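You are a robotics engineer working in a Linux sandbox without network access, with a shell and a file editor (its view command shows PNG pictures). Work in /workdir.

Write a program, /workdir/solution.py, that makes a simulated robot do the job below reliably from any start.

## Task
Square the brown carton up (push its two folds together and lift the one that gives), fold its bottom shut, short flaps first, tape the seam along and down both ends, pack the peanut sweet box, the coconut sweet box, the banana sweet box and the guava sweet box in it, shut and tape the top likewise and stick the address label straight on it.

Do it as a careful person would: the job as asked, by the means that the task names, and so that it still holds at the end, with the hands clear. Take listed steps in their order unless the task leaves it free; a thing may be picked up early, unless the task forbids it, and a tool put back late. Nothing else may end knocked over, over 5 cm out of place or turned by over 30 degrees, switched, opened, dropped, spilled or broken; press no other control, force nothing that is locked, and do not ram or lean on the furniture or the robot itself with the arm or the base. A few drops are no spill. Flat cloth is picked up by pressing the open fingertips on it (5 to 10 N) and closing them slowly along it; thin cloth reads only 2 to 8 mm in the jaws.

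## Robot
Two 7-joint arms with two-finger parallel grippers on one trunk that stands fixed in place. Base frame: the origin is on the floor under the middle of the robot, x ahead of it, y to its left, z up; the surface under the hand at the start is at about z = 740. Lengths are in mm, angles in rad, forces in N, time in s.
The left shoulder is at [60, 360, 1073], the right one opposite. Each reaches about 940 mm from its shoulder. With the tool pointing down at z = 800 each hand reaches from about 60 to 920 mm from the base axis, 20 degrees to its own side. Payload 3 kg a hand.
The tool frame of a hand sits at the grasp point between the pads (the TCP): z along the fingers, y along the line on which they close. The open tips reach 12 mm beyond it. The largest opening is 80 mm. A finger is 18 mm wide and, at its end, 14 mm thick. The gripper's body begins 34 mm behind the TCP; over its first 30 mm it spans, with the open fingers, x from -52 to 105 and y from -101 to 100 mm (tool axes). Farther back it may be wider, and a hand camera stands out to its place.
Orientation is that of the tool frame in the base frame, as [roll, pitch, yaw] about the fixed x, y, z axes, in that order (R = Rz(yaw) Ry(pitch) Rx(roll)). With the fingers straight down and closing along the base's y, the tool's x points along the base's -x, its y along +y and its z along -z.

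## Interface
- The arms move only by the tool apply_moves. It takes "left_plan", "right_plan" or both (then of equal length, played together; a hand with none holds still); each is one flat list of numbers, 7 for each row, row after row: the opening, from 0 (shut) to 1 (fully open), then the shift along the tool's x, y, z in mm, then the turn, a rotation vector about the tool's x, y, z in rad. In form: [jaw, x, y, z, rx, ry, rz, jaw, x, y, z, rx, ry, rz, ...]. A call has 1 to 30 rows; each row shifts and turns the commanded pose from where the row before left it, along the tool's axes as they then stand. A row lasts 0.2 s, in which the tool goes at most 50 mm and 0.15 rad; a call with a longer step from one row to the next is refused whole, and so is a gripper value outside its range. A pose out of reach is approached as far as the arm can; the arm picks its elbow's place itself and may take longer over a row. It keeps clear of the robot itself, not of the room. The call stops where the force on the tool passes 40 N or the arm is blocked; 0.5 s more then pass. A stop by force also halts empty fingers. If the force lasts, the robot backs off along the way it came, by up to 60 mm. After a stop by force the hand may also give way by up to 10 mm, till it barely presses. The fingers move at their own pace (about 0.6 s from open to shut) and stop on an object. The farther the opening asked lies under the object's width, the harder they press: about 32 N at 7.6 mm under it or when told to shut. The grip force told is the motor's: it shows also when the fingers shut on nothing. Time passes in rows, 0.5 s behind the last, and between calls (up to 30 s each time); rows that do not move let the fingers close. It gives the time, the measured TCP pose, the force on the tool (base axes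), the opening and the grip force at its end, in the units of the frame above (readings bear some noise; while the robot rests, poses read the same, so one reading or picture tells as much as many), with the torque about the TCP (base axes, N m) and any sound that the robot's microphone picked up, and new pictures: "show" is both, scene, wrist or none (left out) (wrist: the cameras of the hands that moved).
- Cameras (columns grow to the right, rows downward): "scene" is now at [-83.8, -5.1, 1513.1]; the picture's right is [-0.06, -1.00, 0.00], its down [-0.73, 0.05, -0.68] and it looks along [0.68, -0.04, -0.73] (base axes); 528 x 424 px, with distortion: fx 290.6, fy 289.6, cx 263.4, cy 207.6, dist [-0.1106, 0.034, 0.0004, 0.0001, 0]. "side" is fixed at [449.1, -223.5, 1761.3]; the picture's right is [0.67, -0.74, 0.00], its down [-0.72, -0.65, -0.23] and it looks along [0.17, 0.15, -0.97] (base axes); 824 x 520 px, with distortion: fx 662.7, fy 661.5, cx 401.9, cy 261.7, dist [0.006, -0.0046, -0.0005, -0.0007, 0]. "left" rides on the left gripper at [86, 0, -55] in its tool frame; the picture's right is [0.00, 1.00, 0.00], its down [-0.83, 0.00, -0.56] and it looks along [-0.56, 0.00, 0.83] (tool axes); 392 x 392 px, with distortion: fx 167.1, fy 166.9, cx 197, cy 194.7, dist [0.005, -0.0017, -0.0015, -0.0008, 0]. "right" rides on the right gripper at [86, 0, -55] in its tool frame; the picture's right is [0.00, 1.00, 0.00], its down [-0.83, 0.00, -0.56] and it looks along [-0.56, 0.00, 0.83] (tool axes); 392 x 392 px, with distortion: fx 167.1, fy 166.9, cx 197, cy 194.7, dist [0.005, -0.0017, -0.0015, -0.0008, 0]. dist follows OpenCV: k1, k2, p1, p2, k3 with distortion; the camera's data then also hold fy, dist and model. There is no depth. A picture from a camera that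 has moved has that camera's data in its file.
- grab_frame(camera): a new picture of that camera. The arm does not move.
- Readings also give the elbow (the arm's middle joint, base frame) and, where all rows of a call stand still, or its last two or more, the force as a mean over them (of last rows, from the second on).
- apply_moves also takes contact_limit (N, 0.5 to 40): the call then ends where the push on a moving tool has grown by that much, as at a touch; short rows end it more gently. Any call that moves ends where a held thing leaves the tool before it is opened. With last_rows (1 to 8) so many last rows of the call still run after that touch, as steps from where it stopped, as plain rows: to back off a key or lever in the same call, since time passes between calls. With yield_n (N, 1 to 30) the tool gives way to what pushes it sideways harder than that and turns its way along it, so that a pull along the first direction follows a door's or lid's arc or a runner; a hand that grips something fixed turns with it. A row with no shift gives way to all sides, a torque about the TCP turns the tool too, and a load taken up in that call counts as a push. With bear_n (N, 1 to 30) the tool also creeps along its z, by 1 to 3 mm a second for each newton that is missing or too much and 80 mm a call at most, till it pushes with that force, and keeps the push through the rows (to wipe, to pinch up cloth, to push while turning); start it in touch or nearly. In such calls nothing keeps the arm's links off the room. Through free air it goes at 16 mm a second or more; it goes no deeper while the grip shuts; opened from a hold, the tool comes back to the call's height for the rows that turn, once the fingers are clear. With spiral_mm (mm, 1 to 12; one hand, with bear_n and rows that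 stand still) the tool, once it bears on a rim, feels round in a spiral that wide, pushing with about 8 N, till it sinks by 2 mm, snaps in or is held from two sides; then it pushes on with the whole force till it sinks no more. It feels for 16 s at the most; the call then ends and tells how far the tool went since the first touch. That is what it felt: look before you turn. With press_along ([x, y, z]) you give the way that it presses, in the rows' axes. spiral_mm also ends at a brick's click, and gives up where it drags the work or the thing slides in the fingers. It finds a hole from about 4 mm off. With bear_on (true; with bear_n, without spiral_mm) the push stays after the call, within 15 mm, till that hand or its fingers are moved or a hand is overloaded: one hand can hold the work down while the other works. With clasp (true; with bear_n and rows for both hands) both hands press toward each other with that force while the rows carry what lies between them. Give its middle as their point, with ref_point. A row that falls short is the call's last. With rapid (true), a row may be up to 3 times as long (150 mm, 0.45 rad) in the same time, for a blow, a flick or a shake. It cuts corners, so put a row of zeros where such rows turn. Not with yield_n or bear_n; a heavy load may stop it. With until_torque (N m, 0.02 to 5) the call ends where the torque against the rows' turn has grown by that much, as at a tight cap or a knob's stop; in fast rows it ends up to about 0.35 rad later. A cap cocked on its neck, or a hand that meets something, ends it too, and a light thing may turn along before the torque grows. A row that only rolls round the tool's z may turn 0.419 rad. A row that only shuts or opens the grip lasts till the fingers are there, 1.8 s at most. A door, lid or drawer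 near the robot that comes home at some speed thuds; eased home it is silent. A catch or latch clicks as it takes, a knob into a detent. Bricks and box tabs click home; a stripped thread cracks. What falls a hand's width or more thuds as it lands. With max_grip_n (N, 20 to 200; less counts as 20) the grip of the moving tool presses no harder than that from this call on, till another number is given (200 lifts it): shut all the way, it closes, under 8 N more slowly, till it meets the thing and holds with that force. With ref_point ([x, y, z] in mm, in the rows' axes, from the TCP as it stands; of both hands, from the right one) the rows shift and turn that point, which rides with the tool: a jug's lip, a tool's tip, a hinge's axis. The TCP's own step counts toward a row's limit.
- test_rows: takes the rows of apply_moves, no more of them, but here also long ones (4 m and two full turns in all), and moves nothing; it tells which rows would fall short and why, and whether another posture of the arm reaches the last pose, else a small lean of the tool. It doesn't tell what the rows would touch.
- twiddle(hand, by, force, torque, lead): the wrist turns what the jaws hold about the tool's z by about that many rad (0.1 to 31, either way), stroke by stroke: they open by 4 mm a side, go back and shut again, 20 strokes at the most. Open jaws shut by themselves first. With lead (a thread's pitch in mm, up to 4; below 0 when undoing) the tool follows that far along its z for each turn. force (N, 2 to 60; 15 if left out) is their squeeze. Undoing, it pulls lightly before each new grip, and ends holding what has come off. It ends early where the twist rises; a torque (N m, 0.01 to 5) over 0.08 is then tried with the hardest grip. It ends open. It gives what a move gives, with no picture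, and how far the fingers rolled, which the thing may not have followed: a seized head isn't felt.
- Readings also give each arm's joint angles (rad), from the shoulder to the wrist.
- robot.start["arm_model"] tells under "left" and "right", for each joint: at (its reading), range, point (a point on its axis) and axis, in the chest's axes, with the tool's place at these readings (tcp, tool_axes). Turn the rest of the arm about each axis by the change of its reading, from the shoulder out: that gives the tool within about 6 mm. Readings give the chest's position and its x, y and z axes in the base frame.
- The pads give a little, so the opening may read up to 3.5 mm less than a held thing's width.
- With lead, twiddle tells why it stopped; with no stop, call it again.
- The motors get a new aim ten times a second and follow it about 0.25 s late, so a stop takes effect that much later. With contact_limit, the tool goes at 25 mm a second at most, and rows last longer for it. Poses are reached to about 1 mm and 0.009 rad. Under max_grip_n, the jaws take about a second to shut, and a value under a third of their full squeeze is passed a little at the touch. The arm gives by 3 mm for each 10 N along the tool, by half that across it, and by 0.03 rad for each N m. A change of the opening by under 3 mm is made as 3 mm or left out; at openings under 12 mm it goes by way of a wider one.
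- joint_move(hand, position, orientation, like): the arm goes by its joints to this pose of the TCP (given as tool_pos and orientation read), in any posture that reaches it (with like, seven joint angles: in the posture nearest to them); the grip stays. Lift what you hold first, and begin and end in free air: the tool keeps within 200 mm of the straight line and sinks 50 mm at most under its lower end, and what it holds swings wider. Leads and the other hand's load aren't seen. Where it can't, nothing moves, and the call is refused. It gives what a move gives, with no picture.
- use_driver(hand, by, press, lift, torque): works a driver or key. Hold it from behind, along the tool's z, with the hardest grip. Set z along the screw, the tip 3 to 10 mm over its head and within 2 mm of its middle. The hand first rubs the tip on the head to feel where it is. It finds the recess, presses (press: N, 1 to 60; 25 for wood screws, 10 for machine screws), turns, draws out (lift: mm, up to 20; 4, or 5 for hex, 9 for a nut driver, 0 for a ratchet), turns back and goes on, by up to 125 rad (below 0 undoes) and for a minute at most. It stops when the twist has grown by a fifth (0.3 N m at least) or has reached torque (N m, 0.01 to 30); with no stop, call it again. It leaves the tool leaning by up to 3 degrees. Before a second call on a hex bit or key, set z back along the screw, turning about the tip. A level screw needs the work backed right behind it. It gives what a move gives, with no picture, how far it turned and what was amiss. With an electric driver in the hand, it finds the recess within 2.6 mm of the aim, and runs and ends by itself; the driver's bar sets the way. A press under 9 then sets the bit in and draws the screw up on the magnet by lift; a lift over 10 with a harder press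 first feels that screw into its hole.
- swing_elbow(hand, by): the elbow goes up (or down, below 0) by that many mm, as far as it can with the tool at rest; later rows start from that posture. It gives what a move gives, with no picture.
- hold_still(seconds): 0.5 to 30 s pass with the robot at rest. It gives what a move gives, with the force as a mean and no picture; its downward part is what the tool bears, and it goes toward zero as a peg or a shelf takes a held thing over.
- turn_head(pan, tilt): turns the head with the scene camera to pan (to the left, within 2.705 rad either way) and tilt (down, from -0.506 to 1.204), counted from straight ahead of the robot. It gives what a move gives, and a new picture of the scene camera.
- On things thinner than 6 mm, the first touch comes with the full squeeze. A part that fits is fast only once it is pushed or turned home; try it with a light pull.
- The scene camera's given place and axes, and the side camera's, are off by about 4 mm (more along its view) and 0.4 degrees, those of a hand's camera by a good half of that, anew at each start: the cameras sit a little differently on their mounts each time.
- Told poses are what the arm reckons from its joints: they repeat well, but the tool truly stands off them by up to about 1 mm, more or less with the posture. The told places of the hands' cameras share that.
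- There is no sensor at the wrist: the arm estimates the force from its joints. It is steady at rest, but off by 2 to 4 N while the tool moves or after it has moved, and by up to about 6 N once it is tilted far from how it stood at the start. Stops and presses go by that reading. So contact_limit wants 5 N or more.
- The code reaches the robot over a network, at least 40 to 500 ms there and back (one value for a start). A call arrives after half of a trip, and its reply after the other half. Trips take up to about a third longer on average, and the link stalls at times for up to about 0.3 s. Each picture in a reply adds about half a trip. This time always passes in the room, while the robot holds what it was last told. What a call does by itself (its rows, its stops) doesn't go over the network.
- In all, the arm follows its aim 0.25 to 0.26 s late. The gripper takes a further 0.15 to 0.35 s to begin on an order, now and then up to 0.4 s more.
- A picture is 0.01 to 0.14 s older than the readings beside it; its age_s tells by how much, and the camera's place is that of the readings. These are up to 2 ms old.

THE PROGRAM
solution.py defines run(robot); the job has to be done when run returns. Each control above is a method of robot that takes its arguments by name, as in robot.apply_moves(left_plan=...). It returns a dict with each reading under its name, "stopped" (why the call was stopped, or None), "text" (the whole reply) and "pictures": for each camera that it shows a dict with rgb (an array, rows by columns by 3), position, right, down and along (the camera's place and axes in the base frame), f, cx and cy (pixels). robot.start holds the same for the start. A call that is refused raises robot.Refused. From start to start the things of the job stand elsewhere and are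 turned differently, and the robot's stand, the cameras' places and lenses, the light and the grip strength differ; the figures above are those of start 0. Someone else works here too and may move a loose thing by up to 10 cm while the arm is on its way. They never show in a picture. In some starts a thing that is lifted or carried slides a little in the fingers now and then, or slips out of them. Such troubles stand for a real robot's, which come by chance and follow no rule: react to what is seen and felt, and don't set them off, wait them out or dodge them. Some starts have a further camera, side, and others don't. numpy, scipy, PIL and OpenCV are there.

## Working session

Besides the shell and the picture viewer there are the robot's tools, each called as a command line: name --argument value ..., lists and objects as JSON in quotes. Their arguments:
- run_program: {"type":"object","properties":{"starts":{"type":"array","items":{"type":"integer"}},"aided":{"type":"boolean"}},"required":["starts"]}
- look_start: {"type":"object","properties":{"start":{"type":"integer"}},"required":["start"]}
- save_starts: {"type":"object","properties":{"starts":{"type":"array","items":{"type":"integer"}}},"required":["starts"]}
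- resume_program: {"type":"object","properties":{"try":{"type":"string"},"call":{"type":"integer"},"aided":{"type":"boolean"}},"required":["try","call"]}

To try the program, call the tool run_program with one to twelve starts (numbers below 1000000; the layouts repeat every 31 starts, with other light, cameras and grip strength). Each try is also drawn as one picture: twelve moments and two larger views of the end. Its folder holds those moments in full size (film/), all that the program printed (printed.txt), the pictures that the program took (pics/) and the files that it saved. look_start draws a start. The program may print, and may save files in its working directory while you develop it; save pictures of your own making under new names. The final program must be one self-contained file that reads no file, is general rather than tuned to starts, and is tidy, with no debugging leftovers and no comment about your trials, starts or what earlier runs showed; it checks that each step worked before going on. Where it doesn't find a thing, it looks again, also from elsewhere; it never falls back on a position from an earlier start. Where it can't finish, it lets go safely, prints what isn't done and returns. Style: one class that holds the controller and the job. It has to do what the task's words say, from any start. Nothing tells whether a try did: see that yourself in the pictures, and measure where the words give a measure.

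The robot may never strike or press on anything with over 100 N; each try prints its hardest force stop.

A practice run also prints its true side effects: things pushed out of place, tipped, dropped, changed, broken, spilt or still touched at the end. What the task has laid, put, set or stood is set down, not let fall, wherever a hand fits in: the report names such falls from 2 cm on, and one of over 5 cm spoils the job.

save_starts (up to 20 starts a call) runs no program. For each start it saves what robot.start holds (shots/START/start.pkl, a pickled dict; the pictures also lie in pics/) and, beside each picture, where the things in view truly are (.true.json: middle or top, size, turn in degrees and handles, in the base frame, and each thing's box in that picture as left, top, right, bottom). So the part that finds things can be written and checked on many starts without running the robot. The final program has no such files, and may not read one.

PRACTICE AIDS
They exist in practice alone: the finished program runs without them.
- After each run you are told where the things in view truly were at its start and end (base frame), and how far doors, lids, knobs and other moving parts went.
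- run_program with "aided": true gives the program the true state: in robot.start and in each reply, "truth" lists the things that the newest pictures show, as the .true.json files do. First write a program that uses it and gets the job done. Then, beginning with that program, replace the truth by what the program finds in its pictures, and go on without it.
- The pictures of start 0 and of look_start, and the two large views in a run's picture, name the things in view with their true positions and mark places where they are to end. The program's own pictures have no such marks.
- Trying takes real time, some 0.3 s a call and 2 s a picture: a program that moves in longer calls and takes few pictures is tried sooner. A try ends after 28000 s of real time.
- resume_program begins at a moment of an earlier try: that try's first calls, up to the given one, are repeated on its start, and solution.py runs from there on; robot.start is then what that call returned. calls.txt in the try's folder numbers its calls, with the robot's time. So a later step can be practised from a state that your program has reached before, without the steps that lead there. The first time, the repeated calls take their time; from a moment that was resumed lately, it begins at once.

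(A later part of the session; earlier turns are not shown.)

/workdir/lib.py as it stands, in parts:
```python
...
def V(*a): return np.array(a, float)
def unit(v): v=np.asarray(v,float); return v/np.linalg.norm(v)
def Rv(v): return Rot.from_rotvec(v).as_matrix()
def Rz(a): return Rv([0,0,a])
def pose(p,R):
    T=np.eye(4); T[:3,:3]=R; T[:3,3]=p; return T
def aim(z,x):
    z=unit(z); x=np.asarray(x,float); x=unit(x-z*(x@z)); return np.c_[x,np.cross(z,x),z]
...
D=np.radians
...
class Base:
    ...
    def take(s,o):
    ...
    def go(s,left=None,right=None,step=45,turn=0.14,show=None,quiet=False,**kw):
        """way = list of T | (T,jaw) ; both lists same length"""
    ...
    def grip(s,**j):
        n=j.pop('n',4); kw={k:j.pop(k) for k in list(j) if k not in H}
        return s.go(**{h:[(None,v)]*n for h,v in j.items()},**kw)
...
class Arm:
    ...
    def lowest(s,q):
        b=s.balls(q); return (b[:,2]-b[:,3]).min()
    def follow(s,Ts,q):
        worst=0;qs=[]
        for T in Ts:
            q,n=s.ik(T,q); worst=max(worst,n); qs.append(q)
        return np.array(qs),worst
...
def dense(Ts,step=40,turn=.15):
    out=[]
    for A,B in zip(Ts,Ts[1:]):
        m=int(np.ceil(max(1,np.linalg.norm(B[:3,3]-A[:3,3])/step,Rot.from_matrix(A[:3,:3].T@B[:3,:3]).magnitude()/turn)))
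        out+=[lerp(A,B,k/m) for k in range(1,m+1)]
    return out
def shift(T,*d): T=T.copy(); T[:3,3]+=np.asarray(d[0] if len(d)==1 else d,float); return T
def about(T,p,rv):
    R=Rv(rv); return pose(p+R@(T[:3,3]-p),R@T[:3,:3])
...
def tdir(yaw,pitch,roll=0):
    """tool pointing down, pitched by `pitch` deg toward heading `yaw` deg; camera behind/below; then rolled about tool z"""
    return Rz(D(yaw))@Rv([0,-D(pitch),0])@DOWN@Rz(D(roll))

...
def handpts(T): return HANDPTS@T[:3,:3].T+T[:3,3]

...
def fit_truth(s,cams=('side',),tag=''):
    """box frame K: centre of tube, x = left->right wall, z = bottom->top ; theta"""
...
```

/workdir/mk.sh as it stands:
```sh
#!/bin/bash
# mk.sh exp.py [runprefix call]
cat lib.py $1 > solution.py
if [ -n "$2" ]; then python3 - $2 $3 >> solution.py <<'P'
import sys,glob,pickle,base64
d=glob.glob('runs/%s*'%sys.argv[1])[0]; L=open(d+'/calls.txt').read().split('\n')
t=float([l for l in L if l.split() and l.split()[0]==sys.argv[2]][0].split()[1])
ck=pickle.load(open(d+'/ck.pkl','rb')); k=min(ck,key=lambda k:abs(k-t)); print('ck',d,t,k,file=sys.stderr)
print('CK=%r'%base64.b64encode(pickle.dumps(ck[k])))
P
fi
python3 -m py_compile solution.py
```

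View /workdir/runs/016_start22/film.png

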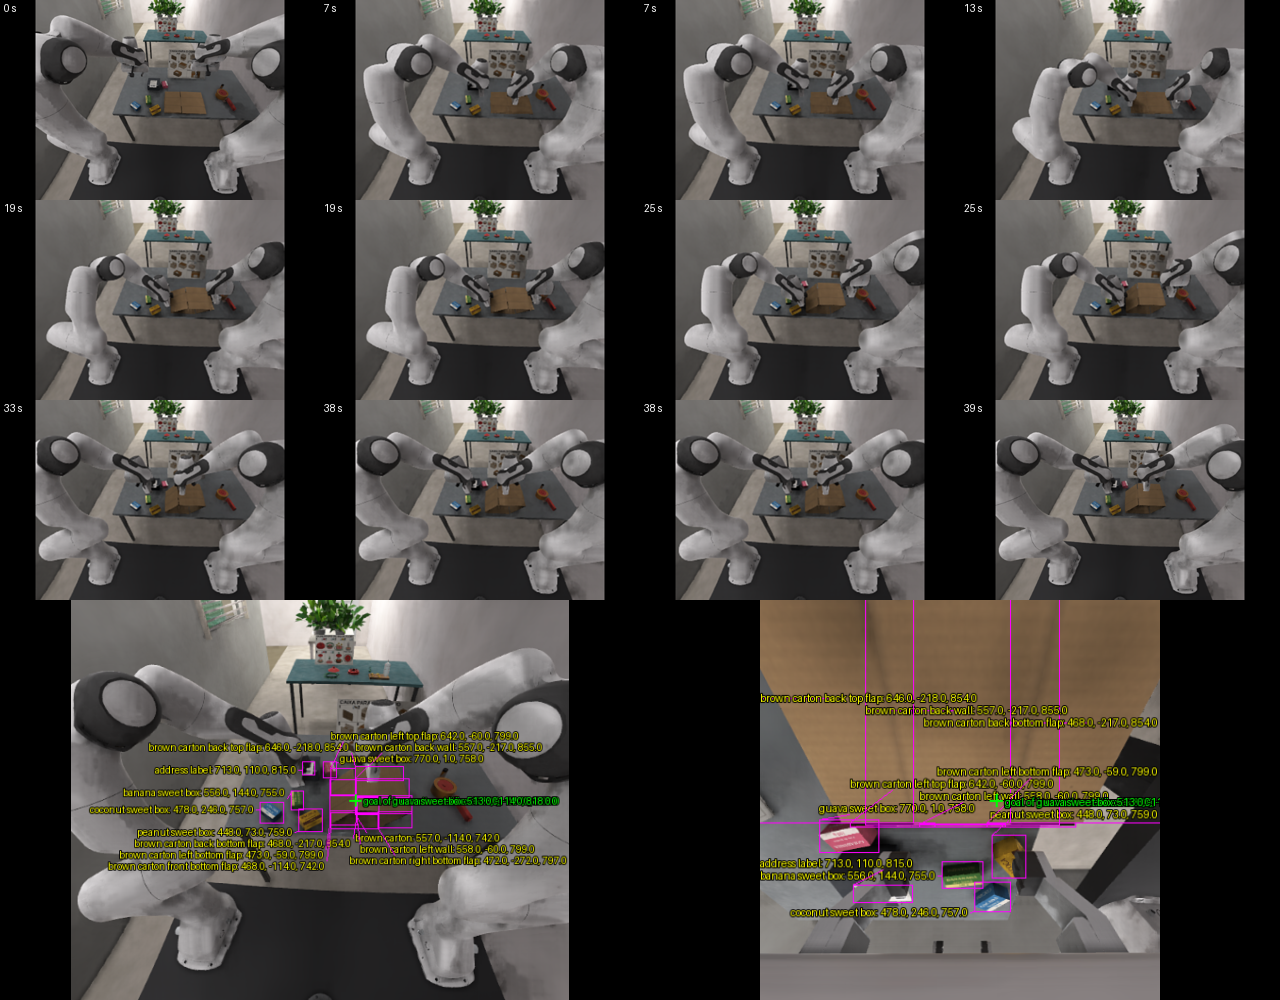

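```bash
cd /workdir
cat > exp/e12.py <<'E'

def run(robot):
    s=Base(robot)
    C=pose([556,-105,740],Rz(D(-90)))
    P=lambda *a:(C@V(*a,1))[:3]
    def tip(x,z,hd,pitch):
        R=tdir(-90+hd,pitch); return pose(P(x,0,z+max(0,18*np.sin(D(pitch))))-R@V(-9,0,12),R)
    L=lambda x,p=0,z=1:tip(x,z,0,p)
    Rr=lambda x,p=0,z=1:tip(x,z,180,p)
    def hook(x,z,roll=15,inner=False):
        R=Rv([D(roll),0,0])@tdir(0,0); return pose(P(x,0,z)-R@V(0,30 if inner else -30,12),R)
    q=dict(quiet=True)
    s.go(left=[(shift(L(-120),0,0,120),.75)],right=[(hook(70,120,0),.75),hook(70,20,0)],**q)
    s.go(right=[hook(70,6,0),hook(130,6,0),hook(130,40,0)],step=8,**q)
    K,th=fit_truth(s); C=pose(K[:3,3]*V(1,1,0)+V(0,0,740)-75*K[:3,0],Rz(np.arctan2(K[1,0],K[0,0])))
    s.go(left=[L(-115,0,30),L(-115)],right=[hook(265,40),hook(265,4.6)],step=20,**q)
    s.go(left=L(-90,0,.5),right=hook(240,4.6),step=3)
    def arc(th,b=0):
        th=D(th); return hook(105+150*np.cos(th)+3.5*np.sin(th)-b,max(4.6,150*np.sin(th)-4))
    def left(th):
        T=L(-105,20); pts=(handpts(T)-C[:3,3])@C[:3,:3]; pts=pts[pts[:,2]<150]; a=D(th)
        pen=((pts[:,0]+105)*np.sin(a)-(pts[:,2]-3.5)*np.cos(a)+3.5).max()/np.sin(a)
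        return L(-105-max(0,pen)+1,20)
    s.go(right=[arc(5,15),arc(10,12)],step=2,**q)
    s.go(left=[L(-97),L(-101,8),L(-103,20)],right=[arc(15,8),arc(20,4),arc(25,3)],step=4,**q)
    ths=np.arange(30,101,5)
    s.go(left=[left(t) if t>55 else L(-103,20) for t in ths],right=[arc(t,3) for t in ths],step=14,**q); K,th=fit_truth(s,tag='100')
    c=K[:3,3]*V(1,1,0)+V(0,0,740)-75*np.cos(D(th))*K[:3,0]; p=s.cmd['right']@V(0,30,12,1)
    C=pose(c,Rz(np.arctan2(K[1,0],K[0,0]))); off=(np.linalg.inv(C)@p)[0]-150*np.cos(D(th)); print('off',off)
    def top(t,dz,dx=0): return hook(off+150*np.cos(D(t))+dx,7+150*np.sin(D(t))+dz,np.interp(t,[130,175],[15,0]),True)
    s.go(right=top(th,-6),step=4,**q)
    s.go(left=shift(s.cmd['left'],0,100,150),**q); fit_truth(s,tag='held')
    s.go(right=[top(t,-5) for t in np.arange(th,121,5)]+[top(t,-2,(t-120)*2) for t in range(125,151,5)],step=14,**q); fit_truth(s,tag='150')
    s.go(right=[top(t,0,60) for t in range(145,89,-5)]+[top(80,30,60)],step=14,**q); fit_truth(s,tag='rest')
    s.take(robot.hold_still(seconds=5)); fit_truth(s,tag='rest5')
E
./mk.sh exp/e12.py; python3 dry.py 22 2>&1 | tail -5; python3 -c "
from lib import *
R=Rv([D(15),0,0])@tdir(0,0);print(R, R@V(0,30,12),R@V(0,-30,12))"
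```

```text
off -128.50916293337633
 == held c=[ 556. -180.  746.] x=[-0.01 -1.    0.  ] z=[ 1.   -0.01  0.  ] th=2.0 kB=0 kt=0 fB=0 ft=0 lt=0 Fl [0. 0. 0.] Fr [0. 0. 0.]
 == 150 c=[ 556. -180.  746.] x=[-0.01 -1.    0.  ] z=[ 1.   -0.01  0.  ] th=2.0 kB=0 kt=0 fB=0 ft=0 lt=0 Fl [0. 0. 0.] Fr [0. 0. 0.]
 == rest c=[ 556. -180.  746.] x=[-0.01 -1.    0.  ] z=[ 1.   -0.01  0.  ] th=2.0 kB=0 kt=0 fB=0 ft=0 lt=0 Fl [0. 0. 0.] Fr [0. 0. 0.]
 == rest5 c=[ 556. -180.  746.] x=[-0.01 -1.    0.  ] z=[ 1.   -0.01  0.  ] th=2.0 kB=0 kt=0 fB=0 ft=0 lt=0 Fl [0. 0. 0.] Fr [0. 0. 0.]
[[-1.     0.     0.   ]
 [ 0.     0.966  0.259]
 [ 0.     0.259 -0.966]] [ 0.    32.084 -3.827] [  0.    -25.872 -19.356]
```

run_program --starts '[22]' --aided true

```text
start 22: the program ran to its end; ended at 45 s after 20 calls; force stops 3, the hardest at 45 N; side effects: none; picture: runs/017_start22/film.png
truly, at the start (base frame, mm): brown carton middle [556.0, -105.0, 742.0], turned -90.0 degrees; peanut sweet box middle [448.0, 73.0, 759.0], turned -55.0 degrees; brown carton inside top [512.0, -105.0, 818.0], turned -90.0 degrees; coconut sweet box middle [478.0, 246.0, 757.0], turned -126.0 degrees; banana sweet box middle [556.0, 143.0, 755.0], turned -169.0 degrees; guava sweet box middle [770.0, 1.0, 758.0], turned 15.0 degrees; address label middle [713.0, 110.0, 815.0], turned -90.0 degrees; brown carton back top flap middle [644.0, -256.0, 751.0], turned to 0.0 degrees (shut 90.0, open 0.0); brown carton back wall middle [555.0, -255.0, 751.0], turned to 178.0 degrees (shut 90.0, open 0.0); label feeder middle [746.0, 110.0, 777.0], turned -90.0 degrees; brown carton back bottom flap middle [466.0, -255.0, 751.0], turned to 0.0 degrees (shut 90.0, open 0.0);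 brown carton front top flap middle [645.0, -106.0, 742.0], turned to 0.0 degrees (shut 90.0, open 0.0); brown carton left top flap middle [641.0, -76.0, 748.0], turned to 0.0 degrees (shut 90.0, open 0.0); brown carton left wall middle [556.0, -75.0, 748.0], turned to 2.0 degrees (shut 90.0, open 0.0); brown carton front bottom flap middle [467.0, -105.0, 742.0], turned to 0.0 degrees (shut 90.0, open 0.0); red tape gun middle [614.0, -566.0, 769.0], turned 10.0 degrees
truly, at the end (base frame, mm): brown carton middle [556.0, -143.0, 742.0], turned -90.0 degrees; peanut sweet box middle [448.0, 73.0, 759.0], turned -55.0 degrees; brown carton inside top [512.0, -143.0, 818.0], turned -90.0 degrees; coconut sweet box middle [478.0, 246.0, 757.0], turned -126.0 degrees; banana sweet box middle [556.0, 143.0, 755.0], turned -169.0 degrees; guava sweet box middle [770.0, 1.0, 758.0], turned 15.0 degrees; address label middle [713.0, 110.0, 815.0], turned -90.0 degrees; brown carton back wall middle [557.0, -293.0, 751.0], turned to 178.0 degrees (shut 90.0, open 0.0); brown carton back bottom flap middle [469.0, -293.0, 751.0], turned to 0.4 degrees (shut 90.0, open 0.0); brown carton back top flap middle [646.0, -292.0, 751.0], turned to 0.4 degrees (shut 90.0, open 0.0); label feeder middle [746.0, 110.0, 777.0], turned -90.0 degrees; brown carton left wall middle [556.0, -113.0, 748.0], turned to 2.0 degrees (shut 90.0, open 0.0); brown carton left top flap middle [641.0, -112.0, 748.0], turned to -0.3 degrees (shut 90.0, open 0.0); brown carton left bottom flap middle [471.0, -113.0, 748.0], turned to 0.3 degrees (shut 90.0, open 0.0); brown carton front bottom flap middle [467.0, -143.0, 742.0], turned to 0.0 degrees (shut 90.0, open 0.0); brown carton front top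 flap middle [645.0, -142.0, 742.0], turned to 0.4 degrees (shut 90.0, open 0.0)
truly, parts that move: brown carton back top flap turns from 90 (shut) to 0 (open) degrees: 0 at the start, 0 to 0.4 on the way, 0.4 at the end; brown carton back wall turns from 90 (shut) to 0 (open) degrees: 178 at the start, 177.9 to 178 on the way, 178 at the end; brown carton back bottom flap turns from 90 (shut) to 0 (open) degrees: 0 at the start, 0 to 0.5 on the way, 0.4 at the end; brown carton front top flap turns from 90 (shut) to 0 (open) degrees: 0 at the start, 0 to 0.5 on the way, 0.4 at the end; brown carton left top flap turns from 90 (shut) to 0 (open) degrees: 0 at the start, -0.4 to 0 on the way, -0.3 at the end; brown carton left wall turns from 90 (shut) to 0 (open) degrees: 2 at the start, 2 to 2.1 on the way, 2 at the end; brown carton front bottom flap turns from 90 (shut) to 0 (open) degrees: 0 at the start, 0 to 0 on the way, 0 at the end; brown carton left bottom flap turns from 90 (shut) to 0 (open) degrees: 0 at the start, 0 to 0.3 on the way, 0.3 at the end
 ==  c=[ 556. -239.  746.] x=[-0.01 -1.    0.  ] z=[ 1.   -0.01  0.  ] th=2.0 kB=0 kt=0 fB=0 ft=0 lB=0 lt=0 Fl [-0.9  1.1 -0.5] Fr [-0.5  0.3 -1.1]
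  #5 t=13 l p=[560.7 -52.2 752.6] err=[ 3.5 13.3  0.3] rot=0.9 F=[ 0.  27.7  7.2] gap=60.1 g=0.1 q=[ 0.45  0.82  0.25  1.76 -0.34  0.62 -0.67]
  #5 t=13 r p=[ 555.7 -391.4  765.2] err=[  0.7 -12.8   1.4] rot=1.4 F=[  0.4 -29.4  -1.1] gap=64.0 g=13.8 q=[-0.45  0.51  0.33  2.35  0.24  0.35 -0.37]
   STOPPED stopped in row 6 (right hand): the force on the tool passed its limit at 45 N (the readings are from after the stop); the commanded pose is now the measured one
 == 100 c=[ 557. -231.  747.] x=[ 0.01 -1.   -0.01] z=[1.   0.01 0.  ] th=2.0 kB=0 kt=0 fB=0 ft=0 lB=0 lt=-0 Fl [ 0.4 -0.1 -1. ] Fr [ 0.4  1.4 -0.3]
off 21.038523579565208
   STOPPED stopped in row 1 (right hand): the force on the tool passed its limit at 44 N (the readings are from after the stop); the commanded pose is now the measured one
 == held c=[ 557. -233.  747.] x=[ 0.01 -1.   -0.03] z=[1.   0.01 0.  ] th=2.0 kB=0 kt=0 fB=0 ft=0 lt=-0 Fl [ 0.6 -1.3 -1.2] Fr [-1.3  1.3  6.2]
   STOPPED stopped in row 4 (right hand): the force on the tool passed its limit at 44 N (the readings are from after the stop); the commanded pose is now the measured one
 == 150 c=[ 557. -233.  747.] x=[ 0.01 -1.   -0.03] z=[1.   0.01 0.  ] th=2.0 kB=0 kt=0 fB=0 ft=0 lt=-0 Fl [ 0.6 -2.3 -0.8] Fr [-1.4  2.5  7.3]
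 == rest c=[ 557. -218.  746.] x=[ 0.01 -1.    0.  ] z=[ 1.    0.01 -0.  ] th=2.0 kB=0 kt=0 fB=0 ft=0 lB=0 lt=-0 Fl [ 0.6 -2.  -0.4] Fr [-0.4  0.3 -1.7]
 == rest5 c=[ 557. -218.  746.] x=[ 0.01 -1.    0.  ] z=[ 1.    0.01 -0.  ] th=2.0 kB=0 kt=0 fB=0 ft=0 lB=0 lt=-0 Fl [ 0.7 -1.8 -0.6] Fr [-0.3  0.5 -1.4]
```

```bash
cd /workdir; ls runs/017*/film runs/017*/pics; cat runs/017*/calls.txt | awk '{printf "%s:%s:%s ",$1,$2,substr($4,1,1)}'; python3 - <<'E'
import cv2,glob,numpy as np
fs=sorted(glob.glob('runs/017*/film/*'))
ims=[cv2.imread(f) for f in fs[3:7]]
print(ims[0].shape)
h,w=ims[0].shape[:2]
out=[cv2.resize(i[int(h*.28):int(h*.58),int(w*.35):int(w*.8)],None,fx=2.5,fy=2.5,interpolation=cv2.INTER_CUBIC) for i in ims]
cv2.imwrite('v/a.png',np.vstack([np.hstack(out[:2]),np.hstack(out[2:])]))
E
```

```text
runs/017_start22/film:
00_0s.png
01_7s.png
02_7s.png
03_13s.png
04_19s.png
05_19s.png
06_27s.png
07_27s.png
08_39s.png
09_45s.png
10_45s.png
11_45s.png

runs/017_start22/pics:
000_left.json
000_left.png
000_right.json
000_right.png
000_scene.json
000_scene.png
000_side.json
000_side.png
004_side.json
004_side.png
012_side.json
012_side.png
017_side.json
017_side.png
019_side.json
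019_side.png
023_side.json
023_side.png
026_side.json
026_side.png
1:3.6:a 2:7.2:a 3:7.3:g 4:10.3:a 5:13.2:a 6:15.8:a 7:18.9:a 8:20.6:a 9:20.7:g 10:27.3:a 11:28.3:a 12:30.7:a 13:30.8:g 14:32.0:a 15:32.1:g 16:38.8:a 17:39.5:a 18:39.6:g 19:45.3:h 20:45.3:g (400, 640, 3)
```

View /workdir/v/a.png

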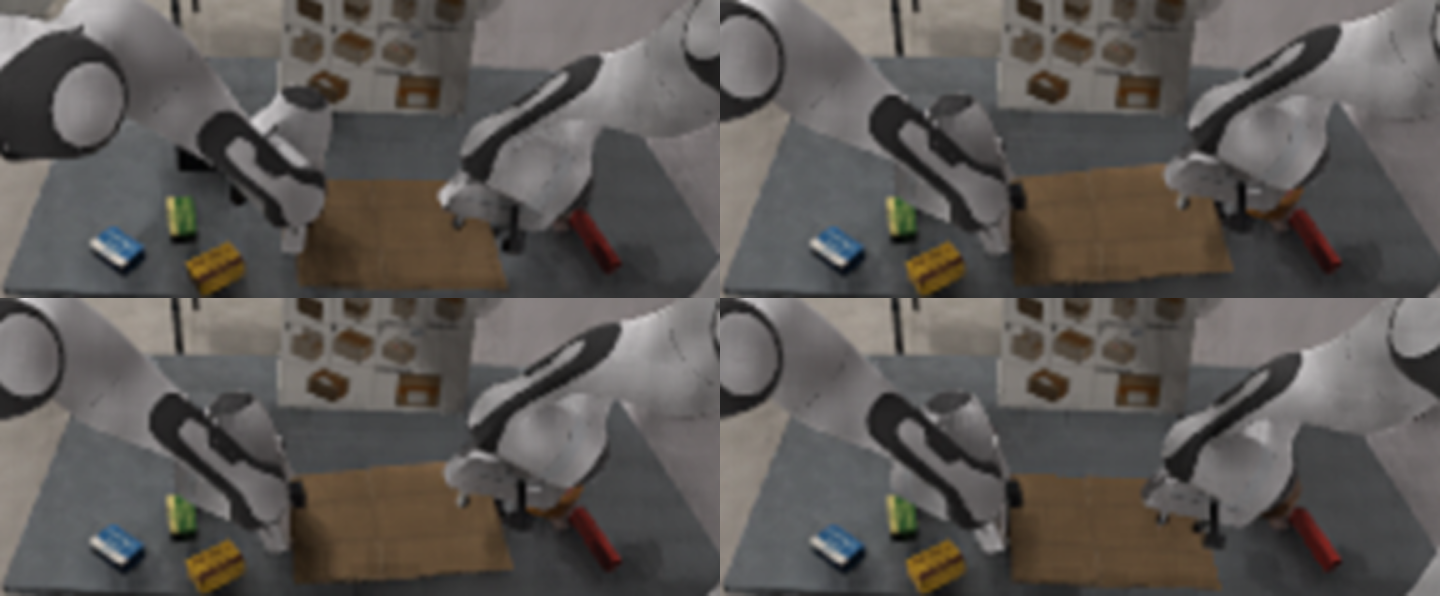

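```bash
cd /workdir; for r in 006 007 008; do echo == $r; tail -22 runs/$r*/solution.py | grep -v '^def\|^$' | tail -14|cut -c1-220;  cut -c1-130 runs/$r*/printed.txt | tail -24; done
```

```text
== 006
    state(s,'pushed')
    C=shift(C,0,-61,0)
    def arc(th,back=0):
        th=D(th); return Rr(106+150*np.cos(th)+2*np.sin(th)+back,max(2,150*np.sin(th)-14))
    s.go(left=L(-106,15),right=arc(0,4),step=5)
    for b in (2,0,-2,-4,-6):
        s.go(right=arc(0,b),step=2)
    state(s,'pressed')
    for th in (20,30,45,60):
        s.go(right=[arc(t) for t in np.arange(th-5,th+1,5)],step=8); state(s,th)
    s.go(right=[arc(t) for t in np.arange(60,19,-5)],step=12); state(s,'back')
    s.go(right=[arc(t) for t in np.arange(20,91,5)],step=12); state(s,'90')
    s.go(right=[arc(t) for t in np.arange(90,29,-5)],step=12); state(s,'back')
    s.take(robot.hold_still(seconds=10)); state(s,'later')
  #4 t=7 r p=[ 556.3 -434.9  753.3] err=[ 0.3  0.1 -0.7] rot=0.2 F=[-0.3  0.5  0.1] gap=60.1 g=0.0 q=[-0.17  0.52  0.01  2.34 -0.0
  #5 t=8 r p=[ 556.5 -432.5  753.6] err=[ 0.5  0.5 -0.4] rot=0.2 F=[-0.8  0.6  0.2] gap=60.1 g=0.0 q=[-0.16  0.52  0.01  2.34 -0.0
  #6 t=9 r p=[ 556.4 -430.7  753.6] err=[ 0.4  0.3 -0.4] rot=0.2 F=[ 0.   0.  -0.3] gap=60.1 g=0.1 q=[-0.16  0.52  0.01  2.34 -0.0
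  #7 t=10 r p=[ 555.9 -428.6  753.7] err=[-0.1  0.4 -0.3] rot=0.2 F=[ 0.2  0.8 -0.6] gap=60.1 g=0.1 q=[-0.16  0.52  0.01  2.35 -0.
  #8 t=10 r p=[ 555.8 -427.7  753.7] err=[-0.2 -0.7 -0.3] rot=0.1 F=[-0.2 -2.  -0.9] gap=60.1 g=0.1 q=[-0.15  0.52  0.01  2.35 -0.
  #9 t=11 r p=[ 555.7 -426.6  754.1] err=[-0.3 -1.6  0.1] rot=0.2 F=[-0.1 -4.2 -0.7] gap=60.1 g=0.1 q=[-0.15  0.52  0.01  2.35 -0.
 == pressed [556.0, -163.0, 742.0] -90.0 0 in [512.0, -163.0, 818.0] kBf=0 ktf=0 kw=178 fBf=0 ftf=0 lBf=0 ltf=0 lw=2
  #11 t=13 r p=[ 555.6 -424.5  789.1] err=[-0.4 -1.9 -0.2] rot=0.2 F=[ 0.6 -5.8 -0.8] gap=60.1 g=0.1 q=[-0.15  0.42  0.02  2.38 -0
 == 20 [556.0, -162.0, 752.0] -90.0 6 in [512.0, -155.0, 828.0] kBf=0 ktf=0 kw=178 fBf=0 ftf=0 lBf=0 ltf=0 lw=2
  #13 t=15 r p=[ 556.5 -417.8  813.6] err=[ 0.5 -5.9  0.6] rot=0.4 F=[ -0.6 -13.5   0.6] gap=60.1 g=0.1 q=[-0.14  0.35  0.02  2.39
 == 30 [557.0, -158.0, 759.0] -90.0 10 in [512.0, -146.0, 835.0] kBf=0 ktf=0 kw=178 fBf=0 ftf=0 lBf=0 ltf=0 lw=2
  #15 t=16 r p=[ 556.3 -402.2  848.3] err=[  0.3 -13.7   4.2] rot=0.7 F=[  1.2 -34.7   7.4] gap=60.1 g=0.0 q=[-0.12  0.26  0.03  2
 == 45 [557.0, -149.0, 770.0] -90.0 15 in [512.0, -129.0, 844.0] kBf=0 ktf=0 kw=178 fBf=0 ftf=0 lBf=0 ltf=0 lw=2
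   STOPPED stopped in row 3 (right hand): the force on the tool passed its limit at 46 N (the readings are from after the stop); t
  #17 t=18 r p=[ 557.4 -401.   851.9] err=[0. 0. 0.] rot=0.0 F=[ 0.2 -4.4 -0.3] gap=60.1 g=0.1 q=[-0.12  0.25  0.03  2.4  -0.05  0
 == 60 [557.0, -147.0, 770.0] -90.0 15 in [512.0, -127.0, 844.0] kBf=0 ktf=0 kw=178 fBf=0 ftf=0 lBf=0 ltf=0 lw=2
   STOPPED stopped in row 5 (right hand): the force on the tool passed its limit at 52 N (the readings are from after the stop); t
  #19 t=19 r p=[ 557.3 -380.2  871. ] err=[0. 0. 0.] rot=0.0 F=[ 1.3  2.2 -0.5] gap=60.1 g=0.2 q=[-0.09  0.2   0.05  2.41 -0.06  0
 == back [557.0, -142.0, 742.0] -91.0 0 in [513.0, -141.0, 819.0] kBf=0 ktf=0 kw=178 fBf=-0 ftf=0 lBf=0 ltf=0 lw=2
  #22 t=28 r p=[ 556.5 -284.5  888.3] err=[ 0.5 -1.5  0.3] rot=0.3 F=[ 0.3  1.3 -1. ] gap=60.1 g=0.0 q=[ 0.    0.17  0.15  2.39 -0
 == 90 [557.0, -142.0, 742.0] -91.0 0 in [513.0, -141.0, 819.0] kBf=0 ktf=0 kw=178 fBf=-0 ftf=0 lBf=0 ltf=0 lw=2
  #24 t=34 r p=[ 555.7 -413.9  813.1] err=[-0.3 -2.   0.1] rot=0.3 F=[-0.5  1.7  1. ] gap=60.1 g=0.1 q=[-0.17  0.35  0.05  2.39 -0
 == back [557.0, -142.0, 742.0] -91.0 0 in [513.0, -141.0, 819.0] kBf=0 ktf=0 kw=178 fBf=-0 ftf=0 lBf=0 ltf=0 lw=2
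 == later [557.0, -142.0, 742.0] -91.0 0 in [513.0, -141.0, 819.0] kBf=0 ktf=0 kw=178 fBf=-0 ftf=0 lBf=0 ltf=0 lw=2
== 007
    Rr=lambda x,p=0,z=1:tip(x,z,180,p)
    q=dict(quiet=True)
    s.go(left=[(shift(L(-120),0,0,120),.75),shift(L(-120),0,0,20)],right=[(shift(Rr(335,2),0,0,120),.75),shift(Rr(335,2),0,0,20)],**q)
    s.go(left=[L(-120),L(-45)],right=[Rr(335)]*2,step=12,**q)
    C=shift(C,0,-61,0)
    for p,z in((0,1),(15,1),(-15,1),(0,6)):
        s.go(left=L(-112,p,z),right=Rr(266,p,z),step=5,**q)
        for b in (4,8,10,12,14):
            o=s.go(left=L(-110+b,p,z),right=Rr(260-b,p,z),step=2,**q)
            print(p,z,b,s.F('left'),s.F('right'),np.round(s.last['left_tool_pos'][1]-s.last['right_tool_pos'][1],1))
            if o['stopped'] or abs(s.F('left')[1])>30: break
        state(s,'pressed')
        s.grab('right')
        s.go(left=L(-112,p,z),right=Rr(266,p,z),step=5,**q)
0 1 4 [-0.4 -0.6 -1.7] [ 0.   0.1 -0.8] 380.0
0 1 8 [0.1 6.2 0.4] [ 0.1 -6.2 -1. ] 377.5
0 1 10 [-1.7 12.1  1.7] [ -0.1 -11.9  -0.9] 377.3
0 1 12 [-2.3 14.9  2.4] [ -0.1 -14.7  -0.4] 377.1
0 1 14 [-2.  18.5  3.1] [ -0.3 -20.2  -0.3] 377.3
 == pressed [558.0, -166.0, 742.0] -90.0 0 in [513.0, -166.0, 819.0] kBf=0.0 ktf=0.0 kw=178.0 fBf=0.0 ftf=0.0 lBf=0.0 ltf=0.0 lw=2
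15 1 4 [ 1.5  0.5 -1.4] [ 0.6 -0.4 -1.2] 385.8
15 1 8 [ 0.9  7.4 -0.8] [ 0.3 -5.9 -0.5] 382.7
15 1 10 [ 0.3 10.5 -1. ] [  0.4 -10.5  -0.3] 382.5
15 1 12 [ 0.6 14.1 -0.7] [  0.3 -13.7  -0.2] 382.3
15 1 14 [ 0.1 18.4 -0.3] [  0.5 -17.9   0. ] 382.2
 == pressed [557.0, -166.0, 742.0] -90.0 0 in [512.0, -166.0, 819.0] ktf=0.0 kw=178.0 fBf=0.0 lBf=0.0 ltf=0.0 lw=2.0 rBf=-0.0 rtf=
-15 1 4 [-0.3  0.7  0.2] [-0.3 -0.6  0.7] 375.0
-15 1 8 [0.  8.8 1.7] [ 0.  -8.9  0.7] 374.6
-15 1 10 [-2.3 13.5  3.8] [  0.  -13.4   1. ] 374.5
-15 1 12 [-2.2 17.7  4.6] [  0.7 -18.1   0.7] 374.4
-15 1 14 [-3.7 22.5  5.8] [  0.6 -22.4   0.7] 374.0
 == pressed [557.0, -165.0, 742.0] -91.0 0 in [513.0, -165.0, 819.0] kw=178.0 fBf=0.0 ftf=0.0 lBf=0.0 ltf=0.0 lw=2.0 rBf=-0.0 rtf=
0 6 4 [ 0.2 -0.2 -0.6] [ 0.6 -0.8 -1.5] 380.5
0 6 8 [0.6 4.1 0.3] [ 0.3 -5.1 -0.5] 377.0
0 6 10 [0.2 8.2 1.2] [  0.3 -10.   -1.3] 376.7
0 6 12 [0.5 0.9 2.4] [-0.4 -0.8 -0.9] 364.4
0 6 14 [0.1 3.6 4.8] [-0.7 -4.4 -0.5] 363.7
 == pressed [555.0, -159.0, 742.0] -90.0 0 in [511.0, -159.0, 818.0] kw=178.0 fBf=0.0 ftf=0.0 lBf=0.0 ltf=0.0 lw=2.0 rBf=-0.0 rtf=
== 008
    C=shift(C,0,-61,0)
    for pl,pr,who in((0,0,'r'),(-15,-15,'r'),(8,-15,'r'),(8,15,'r'),(0,0,'l'),(8,-15,'l')):
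        s.go(left=L(-112,pl),right=Rr(264,pr),step=5,**q)
        b=14
        for k in range(3):
            o=s.go(left=L(-105+b,pl,.5),right=Rr(255-b,pr),step=2,**q)
            b+=(33-abs(s.F('left')[1]))*.5
        print(pl,pr,who,round(b),brief(s)[0])
        for z in(4,10,20):
            o=s.go(left=L(-105+b,pl,.5+z*(who=='l')),right=Rr(255-b,pr,1+z*(who=='r')),step=2,**q)
            m,th=brief(s);print('   ',z,m)
        if th>4: return
        s.go(left=L(-105+b,pl,.5),right=Rr(255-b,pr),step=3,**q)
        s.go(left=L(-112,pl),right=Rr(264,pr),step=5,**q)
0 0 r 15 th=2.2 tilt=0 Fl=[-3.9 32.7  6.9] Fr=[ -0.1 -33.9  -0.4]
    4 th=3.8 tilt=0 Fl=[-3.4 33.   8.5] Fr=[  1.1 -34.1  -0.5]
    10 th=6.4 tilt=0 Fl=[-2.1 32.6  7.5] Fr=[ -0.1 -33.5   0.8]
    20 th=10.8 tilt=0 Fl=[-2.2 32.7  7.2] Fr=[  0.  -29.1   2.4]
```

```bash
cd /workdir; cat > exp/e13.py <<'E'

def run(robot):
    s=Base(robot); q=dict(quiet=True)
    R0=s.cmd['right']; L0=s.cmd['left']
    s.go(right=shift(R0,0,10,-14),step=3,**q); fit_truth(s,tag='a')
    s.go(right=shift(R0,0,10,-25),left=shift(L0,0,15,5),step=3,**q); fit_truth(s,tag='b')
    s.go(left=shift(L0,0,100,150),**q); fit_truth(s,tag='held')
    s.go(right=shift(R0,0,10,-65),step=6,**q); fit_truth(s,tag='c')
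    s.go(right=shift(R0,0,10,10),step=6,**q); fit_truth(s,tag='d')
    s.go(right=shift(R0,0,-130,0),step=14,**q); fit_truth(s,tag='rest')
    s.take(robot.hold_still(seconds=5)); fit_truth(s,tag='rest5')
E
./mk.sh exp/e13.py 016 9
```

```text
ck runs/016_start22 22.6 22.6
```

resume_program --try "016_start22" --call 9 --aided true

```text
start 22: the program ran to its end; ended at 40 s after 14 calls; force stops 1, the hardest at 46 N; side effects: none; picture: runs/018_start22/film.png
truly, at the start (base frame, mm): brown carton middle [556.0, -105.0, 742.0], turned -90.0 degrees; peanut sweet box middle [448.0, 73.0, 759.0], turned -55.0 degrees; brown carton inside top [512.0, -105.0, 818.0], turned -90.0 degrees; coconut sweet box middle [478.0, 246.0, 757.0], turned -126.0 degrees; banana sweet box middle [556.0, 143.0, 755.0], turned -169.0 degrees; guava sweet box middle [770.0, 1.0, 758.0], turned 15.0 degrees; address label middle [713.0, 110.0, 815.0], turned -90.0 degrees; brown carton back top flap middle [644.0, -256.0, 751.0], turned to 0.0 degrees (shut 90.0, open 0.0); brown carton back wall middle [555.0, -255.0, 751.0], turned to 178.0 degrees (shut 90.0, open 0.0); label feeder middle [746.0, 110.0, 777.0], turned -90.0 degrees; brown carton back bottom flap middle [466.0, -255.0, 751.0], turned to 0.0 degrees (shut 90.0, open 0.0); brown carton front top flap middle [645.0, -106.0, 742.0], turned to 0.0 degrees (shut 90.0, open 0.0); brown carton left top flap middle [641.0, -76.0, 748.0], turned to 0.0 degrees (shut 90.0, open 0.0); brown carton left wall middle [556.0, -75.0, 748.0], turned to 2.0 degrees (shut 90.0, open 0.0); brown carton front bottom flap middle [467.0, -105.0, 742.0], turned to 0.0 degrees (shut 90.0, open 0.0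); red tape gun middle [614.0, -566.0, 769.0], turned 10.0 degrees
truly, at the end (base frame, mm): brown carton middle [557.0, -102.0, 742.0], turned -90.0 degrees; peanut sweet box middle [448.0, 73.0, 759.0], turned -55.0 degrees; coconut sweet box middle [478.0, 246.0, 757.0], turned -126.0 degrees; banana sweet box middle [556.0, 148.0, 755.0], turned -170.0 degrees; guava sweet box middle [770.0, 1.0, 758.0], turned 15.0 degrees; address label middle [713.0, 110.0, 815.0], turned -90.0 degrees; brown carton right wall middle [557.0, -228.0, 816.0], turned to 74.6 degrees (shut 90.0, open 0.0); brown carton left wall middle [557.0, -15.0, 817.0], turned to 74.6 degrees (shut 90.0, open 0.0); brown carton right bottom flap middle [472.0, -228.0, 815.0], turned to 0.0 degrees (shut 90.0, open 0.0); brown carton right top flap middle [642.0, -228.0, 815.0], turned to 0.0 degrees (shut 90.0, open 0.0); brown carton left top flap middle [642.0, -14.0, 817.0], turned to 0.0 degrees (shut 90.0, open 0.0); brown carton left bottom flap middle [472.0, -15.0, 817.0], turned to 0.0 degrees (shut 90.0, open 0.0); brown carton back wall middle [557.0, -141.0, 890.0], turned to 105.4 degrees (shut 90.0, open 0.0); label feeder middle [746.0, 110.0, 777.0], turned -90.0 degrees; brown carton back bottom flap middle [468.0, -141.0, 890.0], turned to 0.1 degrees (shut 90.0, open 0.0); brown carton back top flap middle [646.0, -141.0, 890.0], turned to 0.1 degrees (shut 90.0, open 0.0)
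truly, parts that move: brown carton back top flap turns from 90 (shut) to 0 (open) degrees: 0 at the start, 0 to 0.1 on the way, 0.1 at the end; brown carton back wall turns from 90 (shut) to 0 (open) degrees: 178 at the start, 51.5 to 178 on the way, 105.4 at the end; brown carton back bottom flap turns from 90 (shut) to 0 (open) degrees: 0 at the start, 0 to 0.1 on the way, 0.1 at the end; brown carton front top flap turns from 90 (shut) to 0 (open) degrees: 0 at the start, 0 to 0.7 on the way, 0.7 at the end; brown carton left top flap turns from 90 (shut) to 0 (open) degrees: 0 at the start, 0 to 0 on the way, 0 at the end; brown carton left wall turns from 90 (shut) to 0 (open) degrees: 2 at the start, 2 to 128.5 on the way, 74.6 at the end; brown carton front bottom flap turns from 90 (shut) to 0 (open) degrees: 0 at the start, 0 to 0.3 on the way, 0.3 at the end; brown carton left bottom flap turns from 90 (shut) to 0 (open) degrees: 0 at the start, 0 to 0 on the way, 0 at the end
 == a c=[ 557. -136.  815.] x=[-0.   -1.   -0.09] z=[ 1. -0. -0.] th=128.4 kB=0 kt=0 ft=1 lB=0 lt=0 rB=0 rt=0 Fl [1.2 7.  0.6] Fr [ 0.1 -7.7  4.9]
 == b c=[ 557. -126.  816.] x=[ 0.   -1.   -0.09] z=[ 1.  0. -0.] th=128.5 fB=0 ft=1 lB=0 lt=0 rB=0 rt=0 Fl [ 1.8  1.2 -3.1] Fr [ 0.3 -2.6  1.4]
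 == held c=[557. -99. 818.] x=[ 0. -1. -0.] z=[1. 0. 0.] th=94.1 kB=0 kt=0 fB=0 lB=0 lt=0 rB=0 rt=0 Fl [ 1.7 -1.6 -1.7] Fr [ 0.8  1.1 -0.4]
   STOPPED stopped in row 3 (right hand): the force on the tool passed its limit at 46 N (the readings are from after the stop); the commanded pose is now the measured one
 == c c=[557. -98. 818.] x=[ 0. -1.  0.] z=[ 1.  0. -0.] th=94.3 kB=0 kt=0 fB=0 lB=0 lt=0 rB=0 rt=0 Fl [ 1.6 -1.5 -1.6] Fr [ 0.2 -0.6  1.2]
 == d c=[ 557. -100.  819.] x=[ 0. -1.  0.] z=[1. 0. 0.] th=91.2 kB=0 kt=0 fB=0 lB=0 lt=0 rB=0 rt=0 Fl [ 1.4 -1.3 -1.5] Fr [ 0.  -0.2 -2. ]
 == rest c=[ 557. -121.  816.] x=[ 0. -1. -0.] z=[ 1.  0. -0.] th=74.6 kB=0 lB=0 lt=0 rB=0 rt=0 Fl [ 1.6 -0.9 -1.8] Fr [ 0.3  0.8 -0.5]
 == rest5 c=[ 557. -121.  816.] x=[ 0. -1. -0.] z=[ 1.  0. -0.] th=74.6 kB=0 lB=0 lt=0 rB=0 rt=0 Fl [ 1.4 -0.9 -1.5] Fr [ 0.3  0.8 -0.6]
```

```bash
cd /workdir
cat >> lib.py <<'E'

def palm(p,n,u,a,cam=-1):
    """fingertips' edge at p on a wall with inward normal n, the tool leaning by a along u; cam=-1: camera away from wall"""
    n=unit(n); u=unit(u); a=D(a); R=aim(np.cos(a)*n+np.sin(a)*u,cam*(np.sin(a)*n-np.cos(a)*u))
    return pose(p-R@V(9*cam,0,12),R)
E
python3 - <<'E'
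import pickle
from lib import *
st=pickle.load(open('shots/22/start.pkl','rb'))
arm={h:Arm(st['arm_model'][h],st) for h in H}
print(arm['left'].lo,arm['left'].hi)
for cam,a in((-1,48),(-1,35),(1,28)):
 for c in (V(557,-200,850),V(480,-250,850),V(680,-250,850)):
  out=[]
  for h,sg in(('left',1),('right',-1)):
    T=palm(c+V(0,sg*108,0),V(0,-sg,0),V(.5,0,-.866),a,cam)
    Ts=[shift(about(T,c,[0,D(t),0]),0,0,np.interp(t,[0,45,90],[0,70,17])) for t in range(0,91,10)]
    T0=pose(st[h+'_tool_pos'],Rot.from_euler('xyz',st[h+'_orientation']).as_matrix())
    pre=dense([T0,shift(T,0,0,100),T]); qs,w=arm[h].follow(pre+Ts,st[h+'_joint angles'])
    print(cam,a,c,h,round(w,3),qs[len(pre)].round(2),qs[-1].round(2),round(min(arm[h].lowest(q) for q in qs)),round(min(handpts(T)[:,2].min() for T in Ts)))
E
```

```text
[-2.862 -1.728 -2.862  0.105 -2.862 -0.576 -3.648] [2.862 1.728 2.862 3.037 2.862 3.124 2.077]
-1 48 [ 557. -200.  850.] left 0.0 [-0.    0.83  0.69  2.18 -0.12 -0.45 -1.33] [-0.24  1.22  0.98  1.5   0.23  1.17 -0.79] 854 786
-1 48 [ 557. -200.  850.] right 0.0 [ 0.05  0.27 -0.14  2.43  1.6   0.81 -3.27] [-0.    0.77 -0.21  1.64  0.69  1.87 -1.59] 877 786
-1 48 [ 480. -250.  850.] left 0.042 [ 0.43  0.7   0.38  2.25 -0.17 -0.56 -0.98] [-0.33  1.36  1.18  1.73 -0.02  0.93 -0.61] 859 786
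-1 48 [ 480. -250.  850.] right 0.0 [ 0.31  0.17 -0.57  2.63  1.54  0.92 -3.37] [ 0.22  0.69 -0.55  1.9   0.69  1.89 -1.83] 877 786
-1 48 [ 680. -250.  850.] left 0.167 [ 0.08  1.06  0.64  1.64 -0.38 -0.14 -1.15] [ 0.44  1.71  1.07  0.12  0.02  1.88 -0.64] 851 786
-1 48 [ 680. -250.  850.] right 0.004 [-0.37  0.54  0.22  2.03  1.28  0.74 -3.03] [-0.37  1.44  0.47  0.46  0.3   2.22 -1.12] 877 786
-1 35 [ 557. -200.  850.] left 0.0 [-0.41  1.33  1.21  2.16  0.32 -0.42 -2.27] [-0.19  1.03  0.81  1.68  0.7   1.02 -1.09] 857 780
-1 35 [ 557. -200.  850.] right 0.0 [-0.05  0.37 -0.15  2.36  1.5   1.09 -3.28] [-0.06  0.74 -0.21  1.75  0.86  1.83 -1.62] 863 780
-1 35 [ 480. -250.  850.] left 0.066 [-0.2   1.2   1.06  2.25  0.04 -0.56 -1.83] [-0.29  1.13  1.04  1.89  0.58  0.73 -1.03] 827 780
-1 35 [ 480. -250.  850.] right 0.0 [ 0.1   0.29 -0.47  2.53  1.42  1.21 -3.39] [ 0.1   0.66 -0.48  1.97  0.82  1.88 -1.82] 863 780
-1 35 [ 680. -250.  850.] left 0.0 [-0.17  1.34  1.    1.63 -0.29 -0.09 -1.61] [ 0.09  1.54  0.98  0.69  0.26  1.35 -0.73] 817 780
-1 35 [ 680. -250.  850.] right 0.0 [-0.38  0.63  0.15  1.92  1.26  1.04 -3.05] [-0.3   1.16  0.03  0.97  0.78  2.03 -1.31] 863 780
1 28 [ 557. -200.  850.] left 0.0 [ 0.23  0.64  0.42  1.99  2.09  0.61 -0.22] [0.13 0.82 0.38 1.72 1.22 1.19 1.8 ] 854 777
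1 28 [ 557. -200.  850.] right 0.0 [-0.2   0.43 -0.04  2.3   1.42  1.2  -0.14] [-0.15  0.71 -0.13  1.82  0.91  1.78  1.53] 854 777
1 28 [ 480. -250.  850.] left 0.0 [ 0.38  0.59  0.41  2.06  2.36  0.6  -0.37] [0.14 0.77 0.52 1.89 1.32 1.03 1.72] 854 777
1 28 [ 480. -250.  850.] right 0.0 [-0.23  0.34 -0.18  2.47  1.32  1.28 -0.24] [-0.16  0.61 -0.24  2.03  0.82  1.79  1.38] 854 777
1 28 [ 680. -250.  850.] left 0.053 [0.2  0.98 0.54 1.47 1.61 0.42 0.15] [0.35 1.22 0.14 0.94 1.24 1.39 2.06] 854 777
1 28 [ 680. -250.  850.] right 0.0 [-0.31  0.69  0.02  1.85  1.29  1.23  0.07] [-0.26  1.1  -0.08  1.11  0.95  1.99  1.78] 854 777
```

```bash
cd /workdir; cat > exp/e14.py <<'E'

def run(robot):
    s=Base(robot); q=dict(quiet=True)
    K,th=fit_truth(s); a=D(th)
    ex=K[:3,0]; ez=K[:3,2]; up=np.cos(a)*ex-np.sin(a)*K[:3,1]
    p=K[:3,3]+106.8*ex-(123-11)*ez+10*up
    R=aim(np.cos(D(30))*ez-np.sin(D(30))*up,up); G=pose(p,R)
    back=shift(G,-50*R[:,2])
    s.go(right=[(shift(s.cmd['right'],-60,0,60),.5),shift(back,-20,0,80),back],left=shift(s.cmd['left'],0,100,50),**q)
    s.go(right=G,step=12); s.grip(right=0,n=5); fit_truth(s,tag='gripped')
    s.go(right=[shift(about(G,p,[0,D(t),0]),t*1.2,0,t*2.2) for t in (15,30,45)],step=20,turn=.1,**q); fit_truth(s,tag='45')
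    Rf=aim([-np.sin(D(30)),0,-np.cos(D(30))],[1,0,0])
    s.go(right=pose([560,-290,740+330],Rf),step=20,turn=.1,**q); fit_truth(s,tag='90')
    s.go(right=pose([450,-200,740+330],Rz(D(-90))@Rf),step=20,turn=.1,**q); fit_truth(s,tag='yaw')
    s.go(right=pose([450,-200,740+239],Rz(D(-90))@Rf),step=6); fit_truth(s,tag='down')
    s.grip(right=.5); s.go(right=shift(s.cmd['right'],0,-100,100),**q); fit_truth(s,tag='free')
E
./mk.sh exp/e14.py 018 14; tail -3 runs/018*/calls.txt
```

```text
21 34.2 s grab_frame
22 39.9 s hold_still
23 40.0 s grab_frameck runs/018_start22 28.0 28.0
```

```bash
cd /workdir; ./mk.sh exp/e14.py 018 23
```

```text
ck runs/018_start22 40.0 39.9
```

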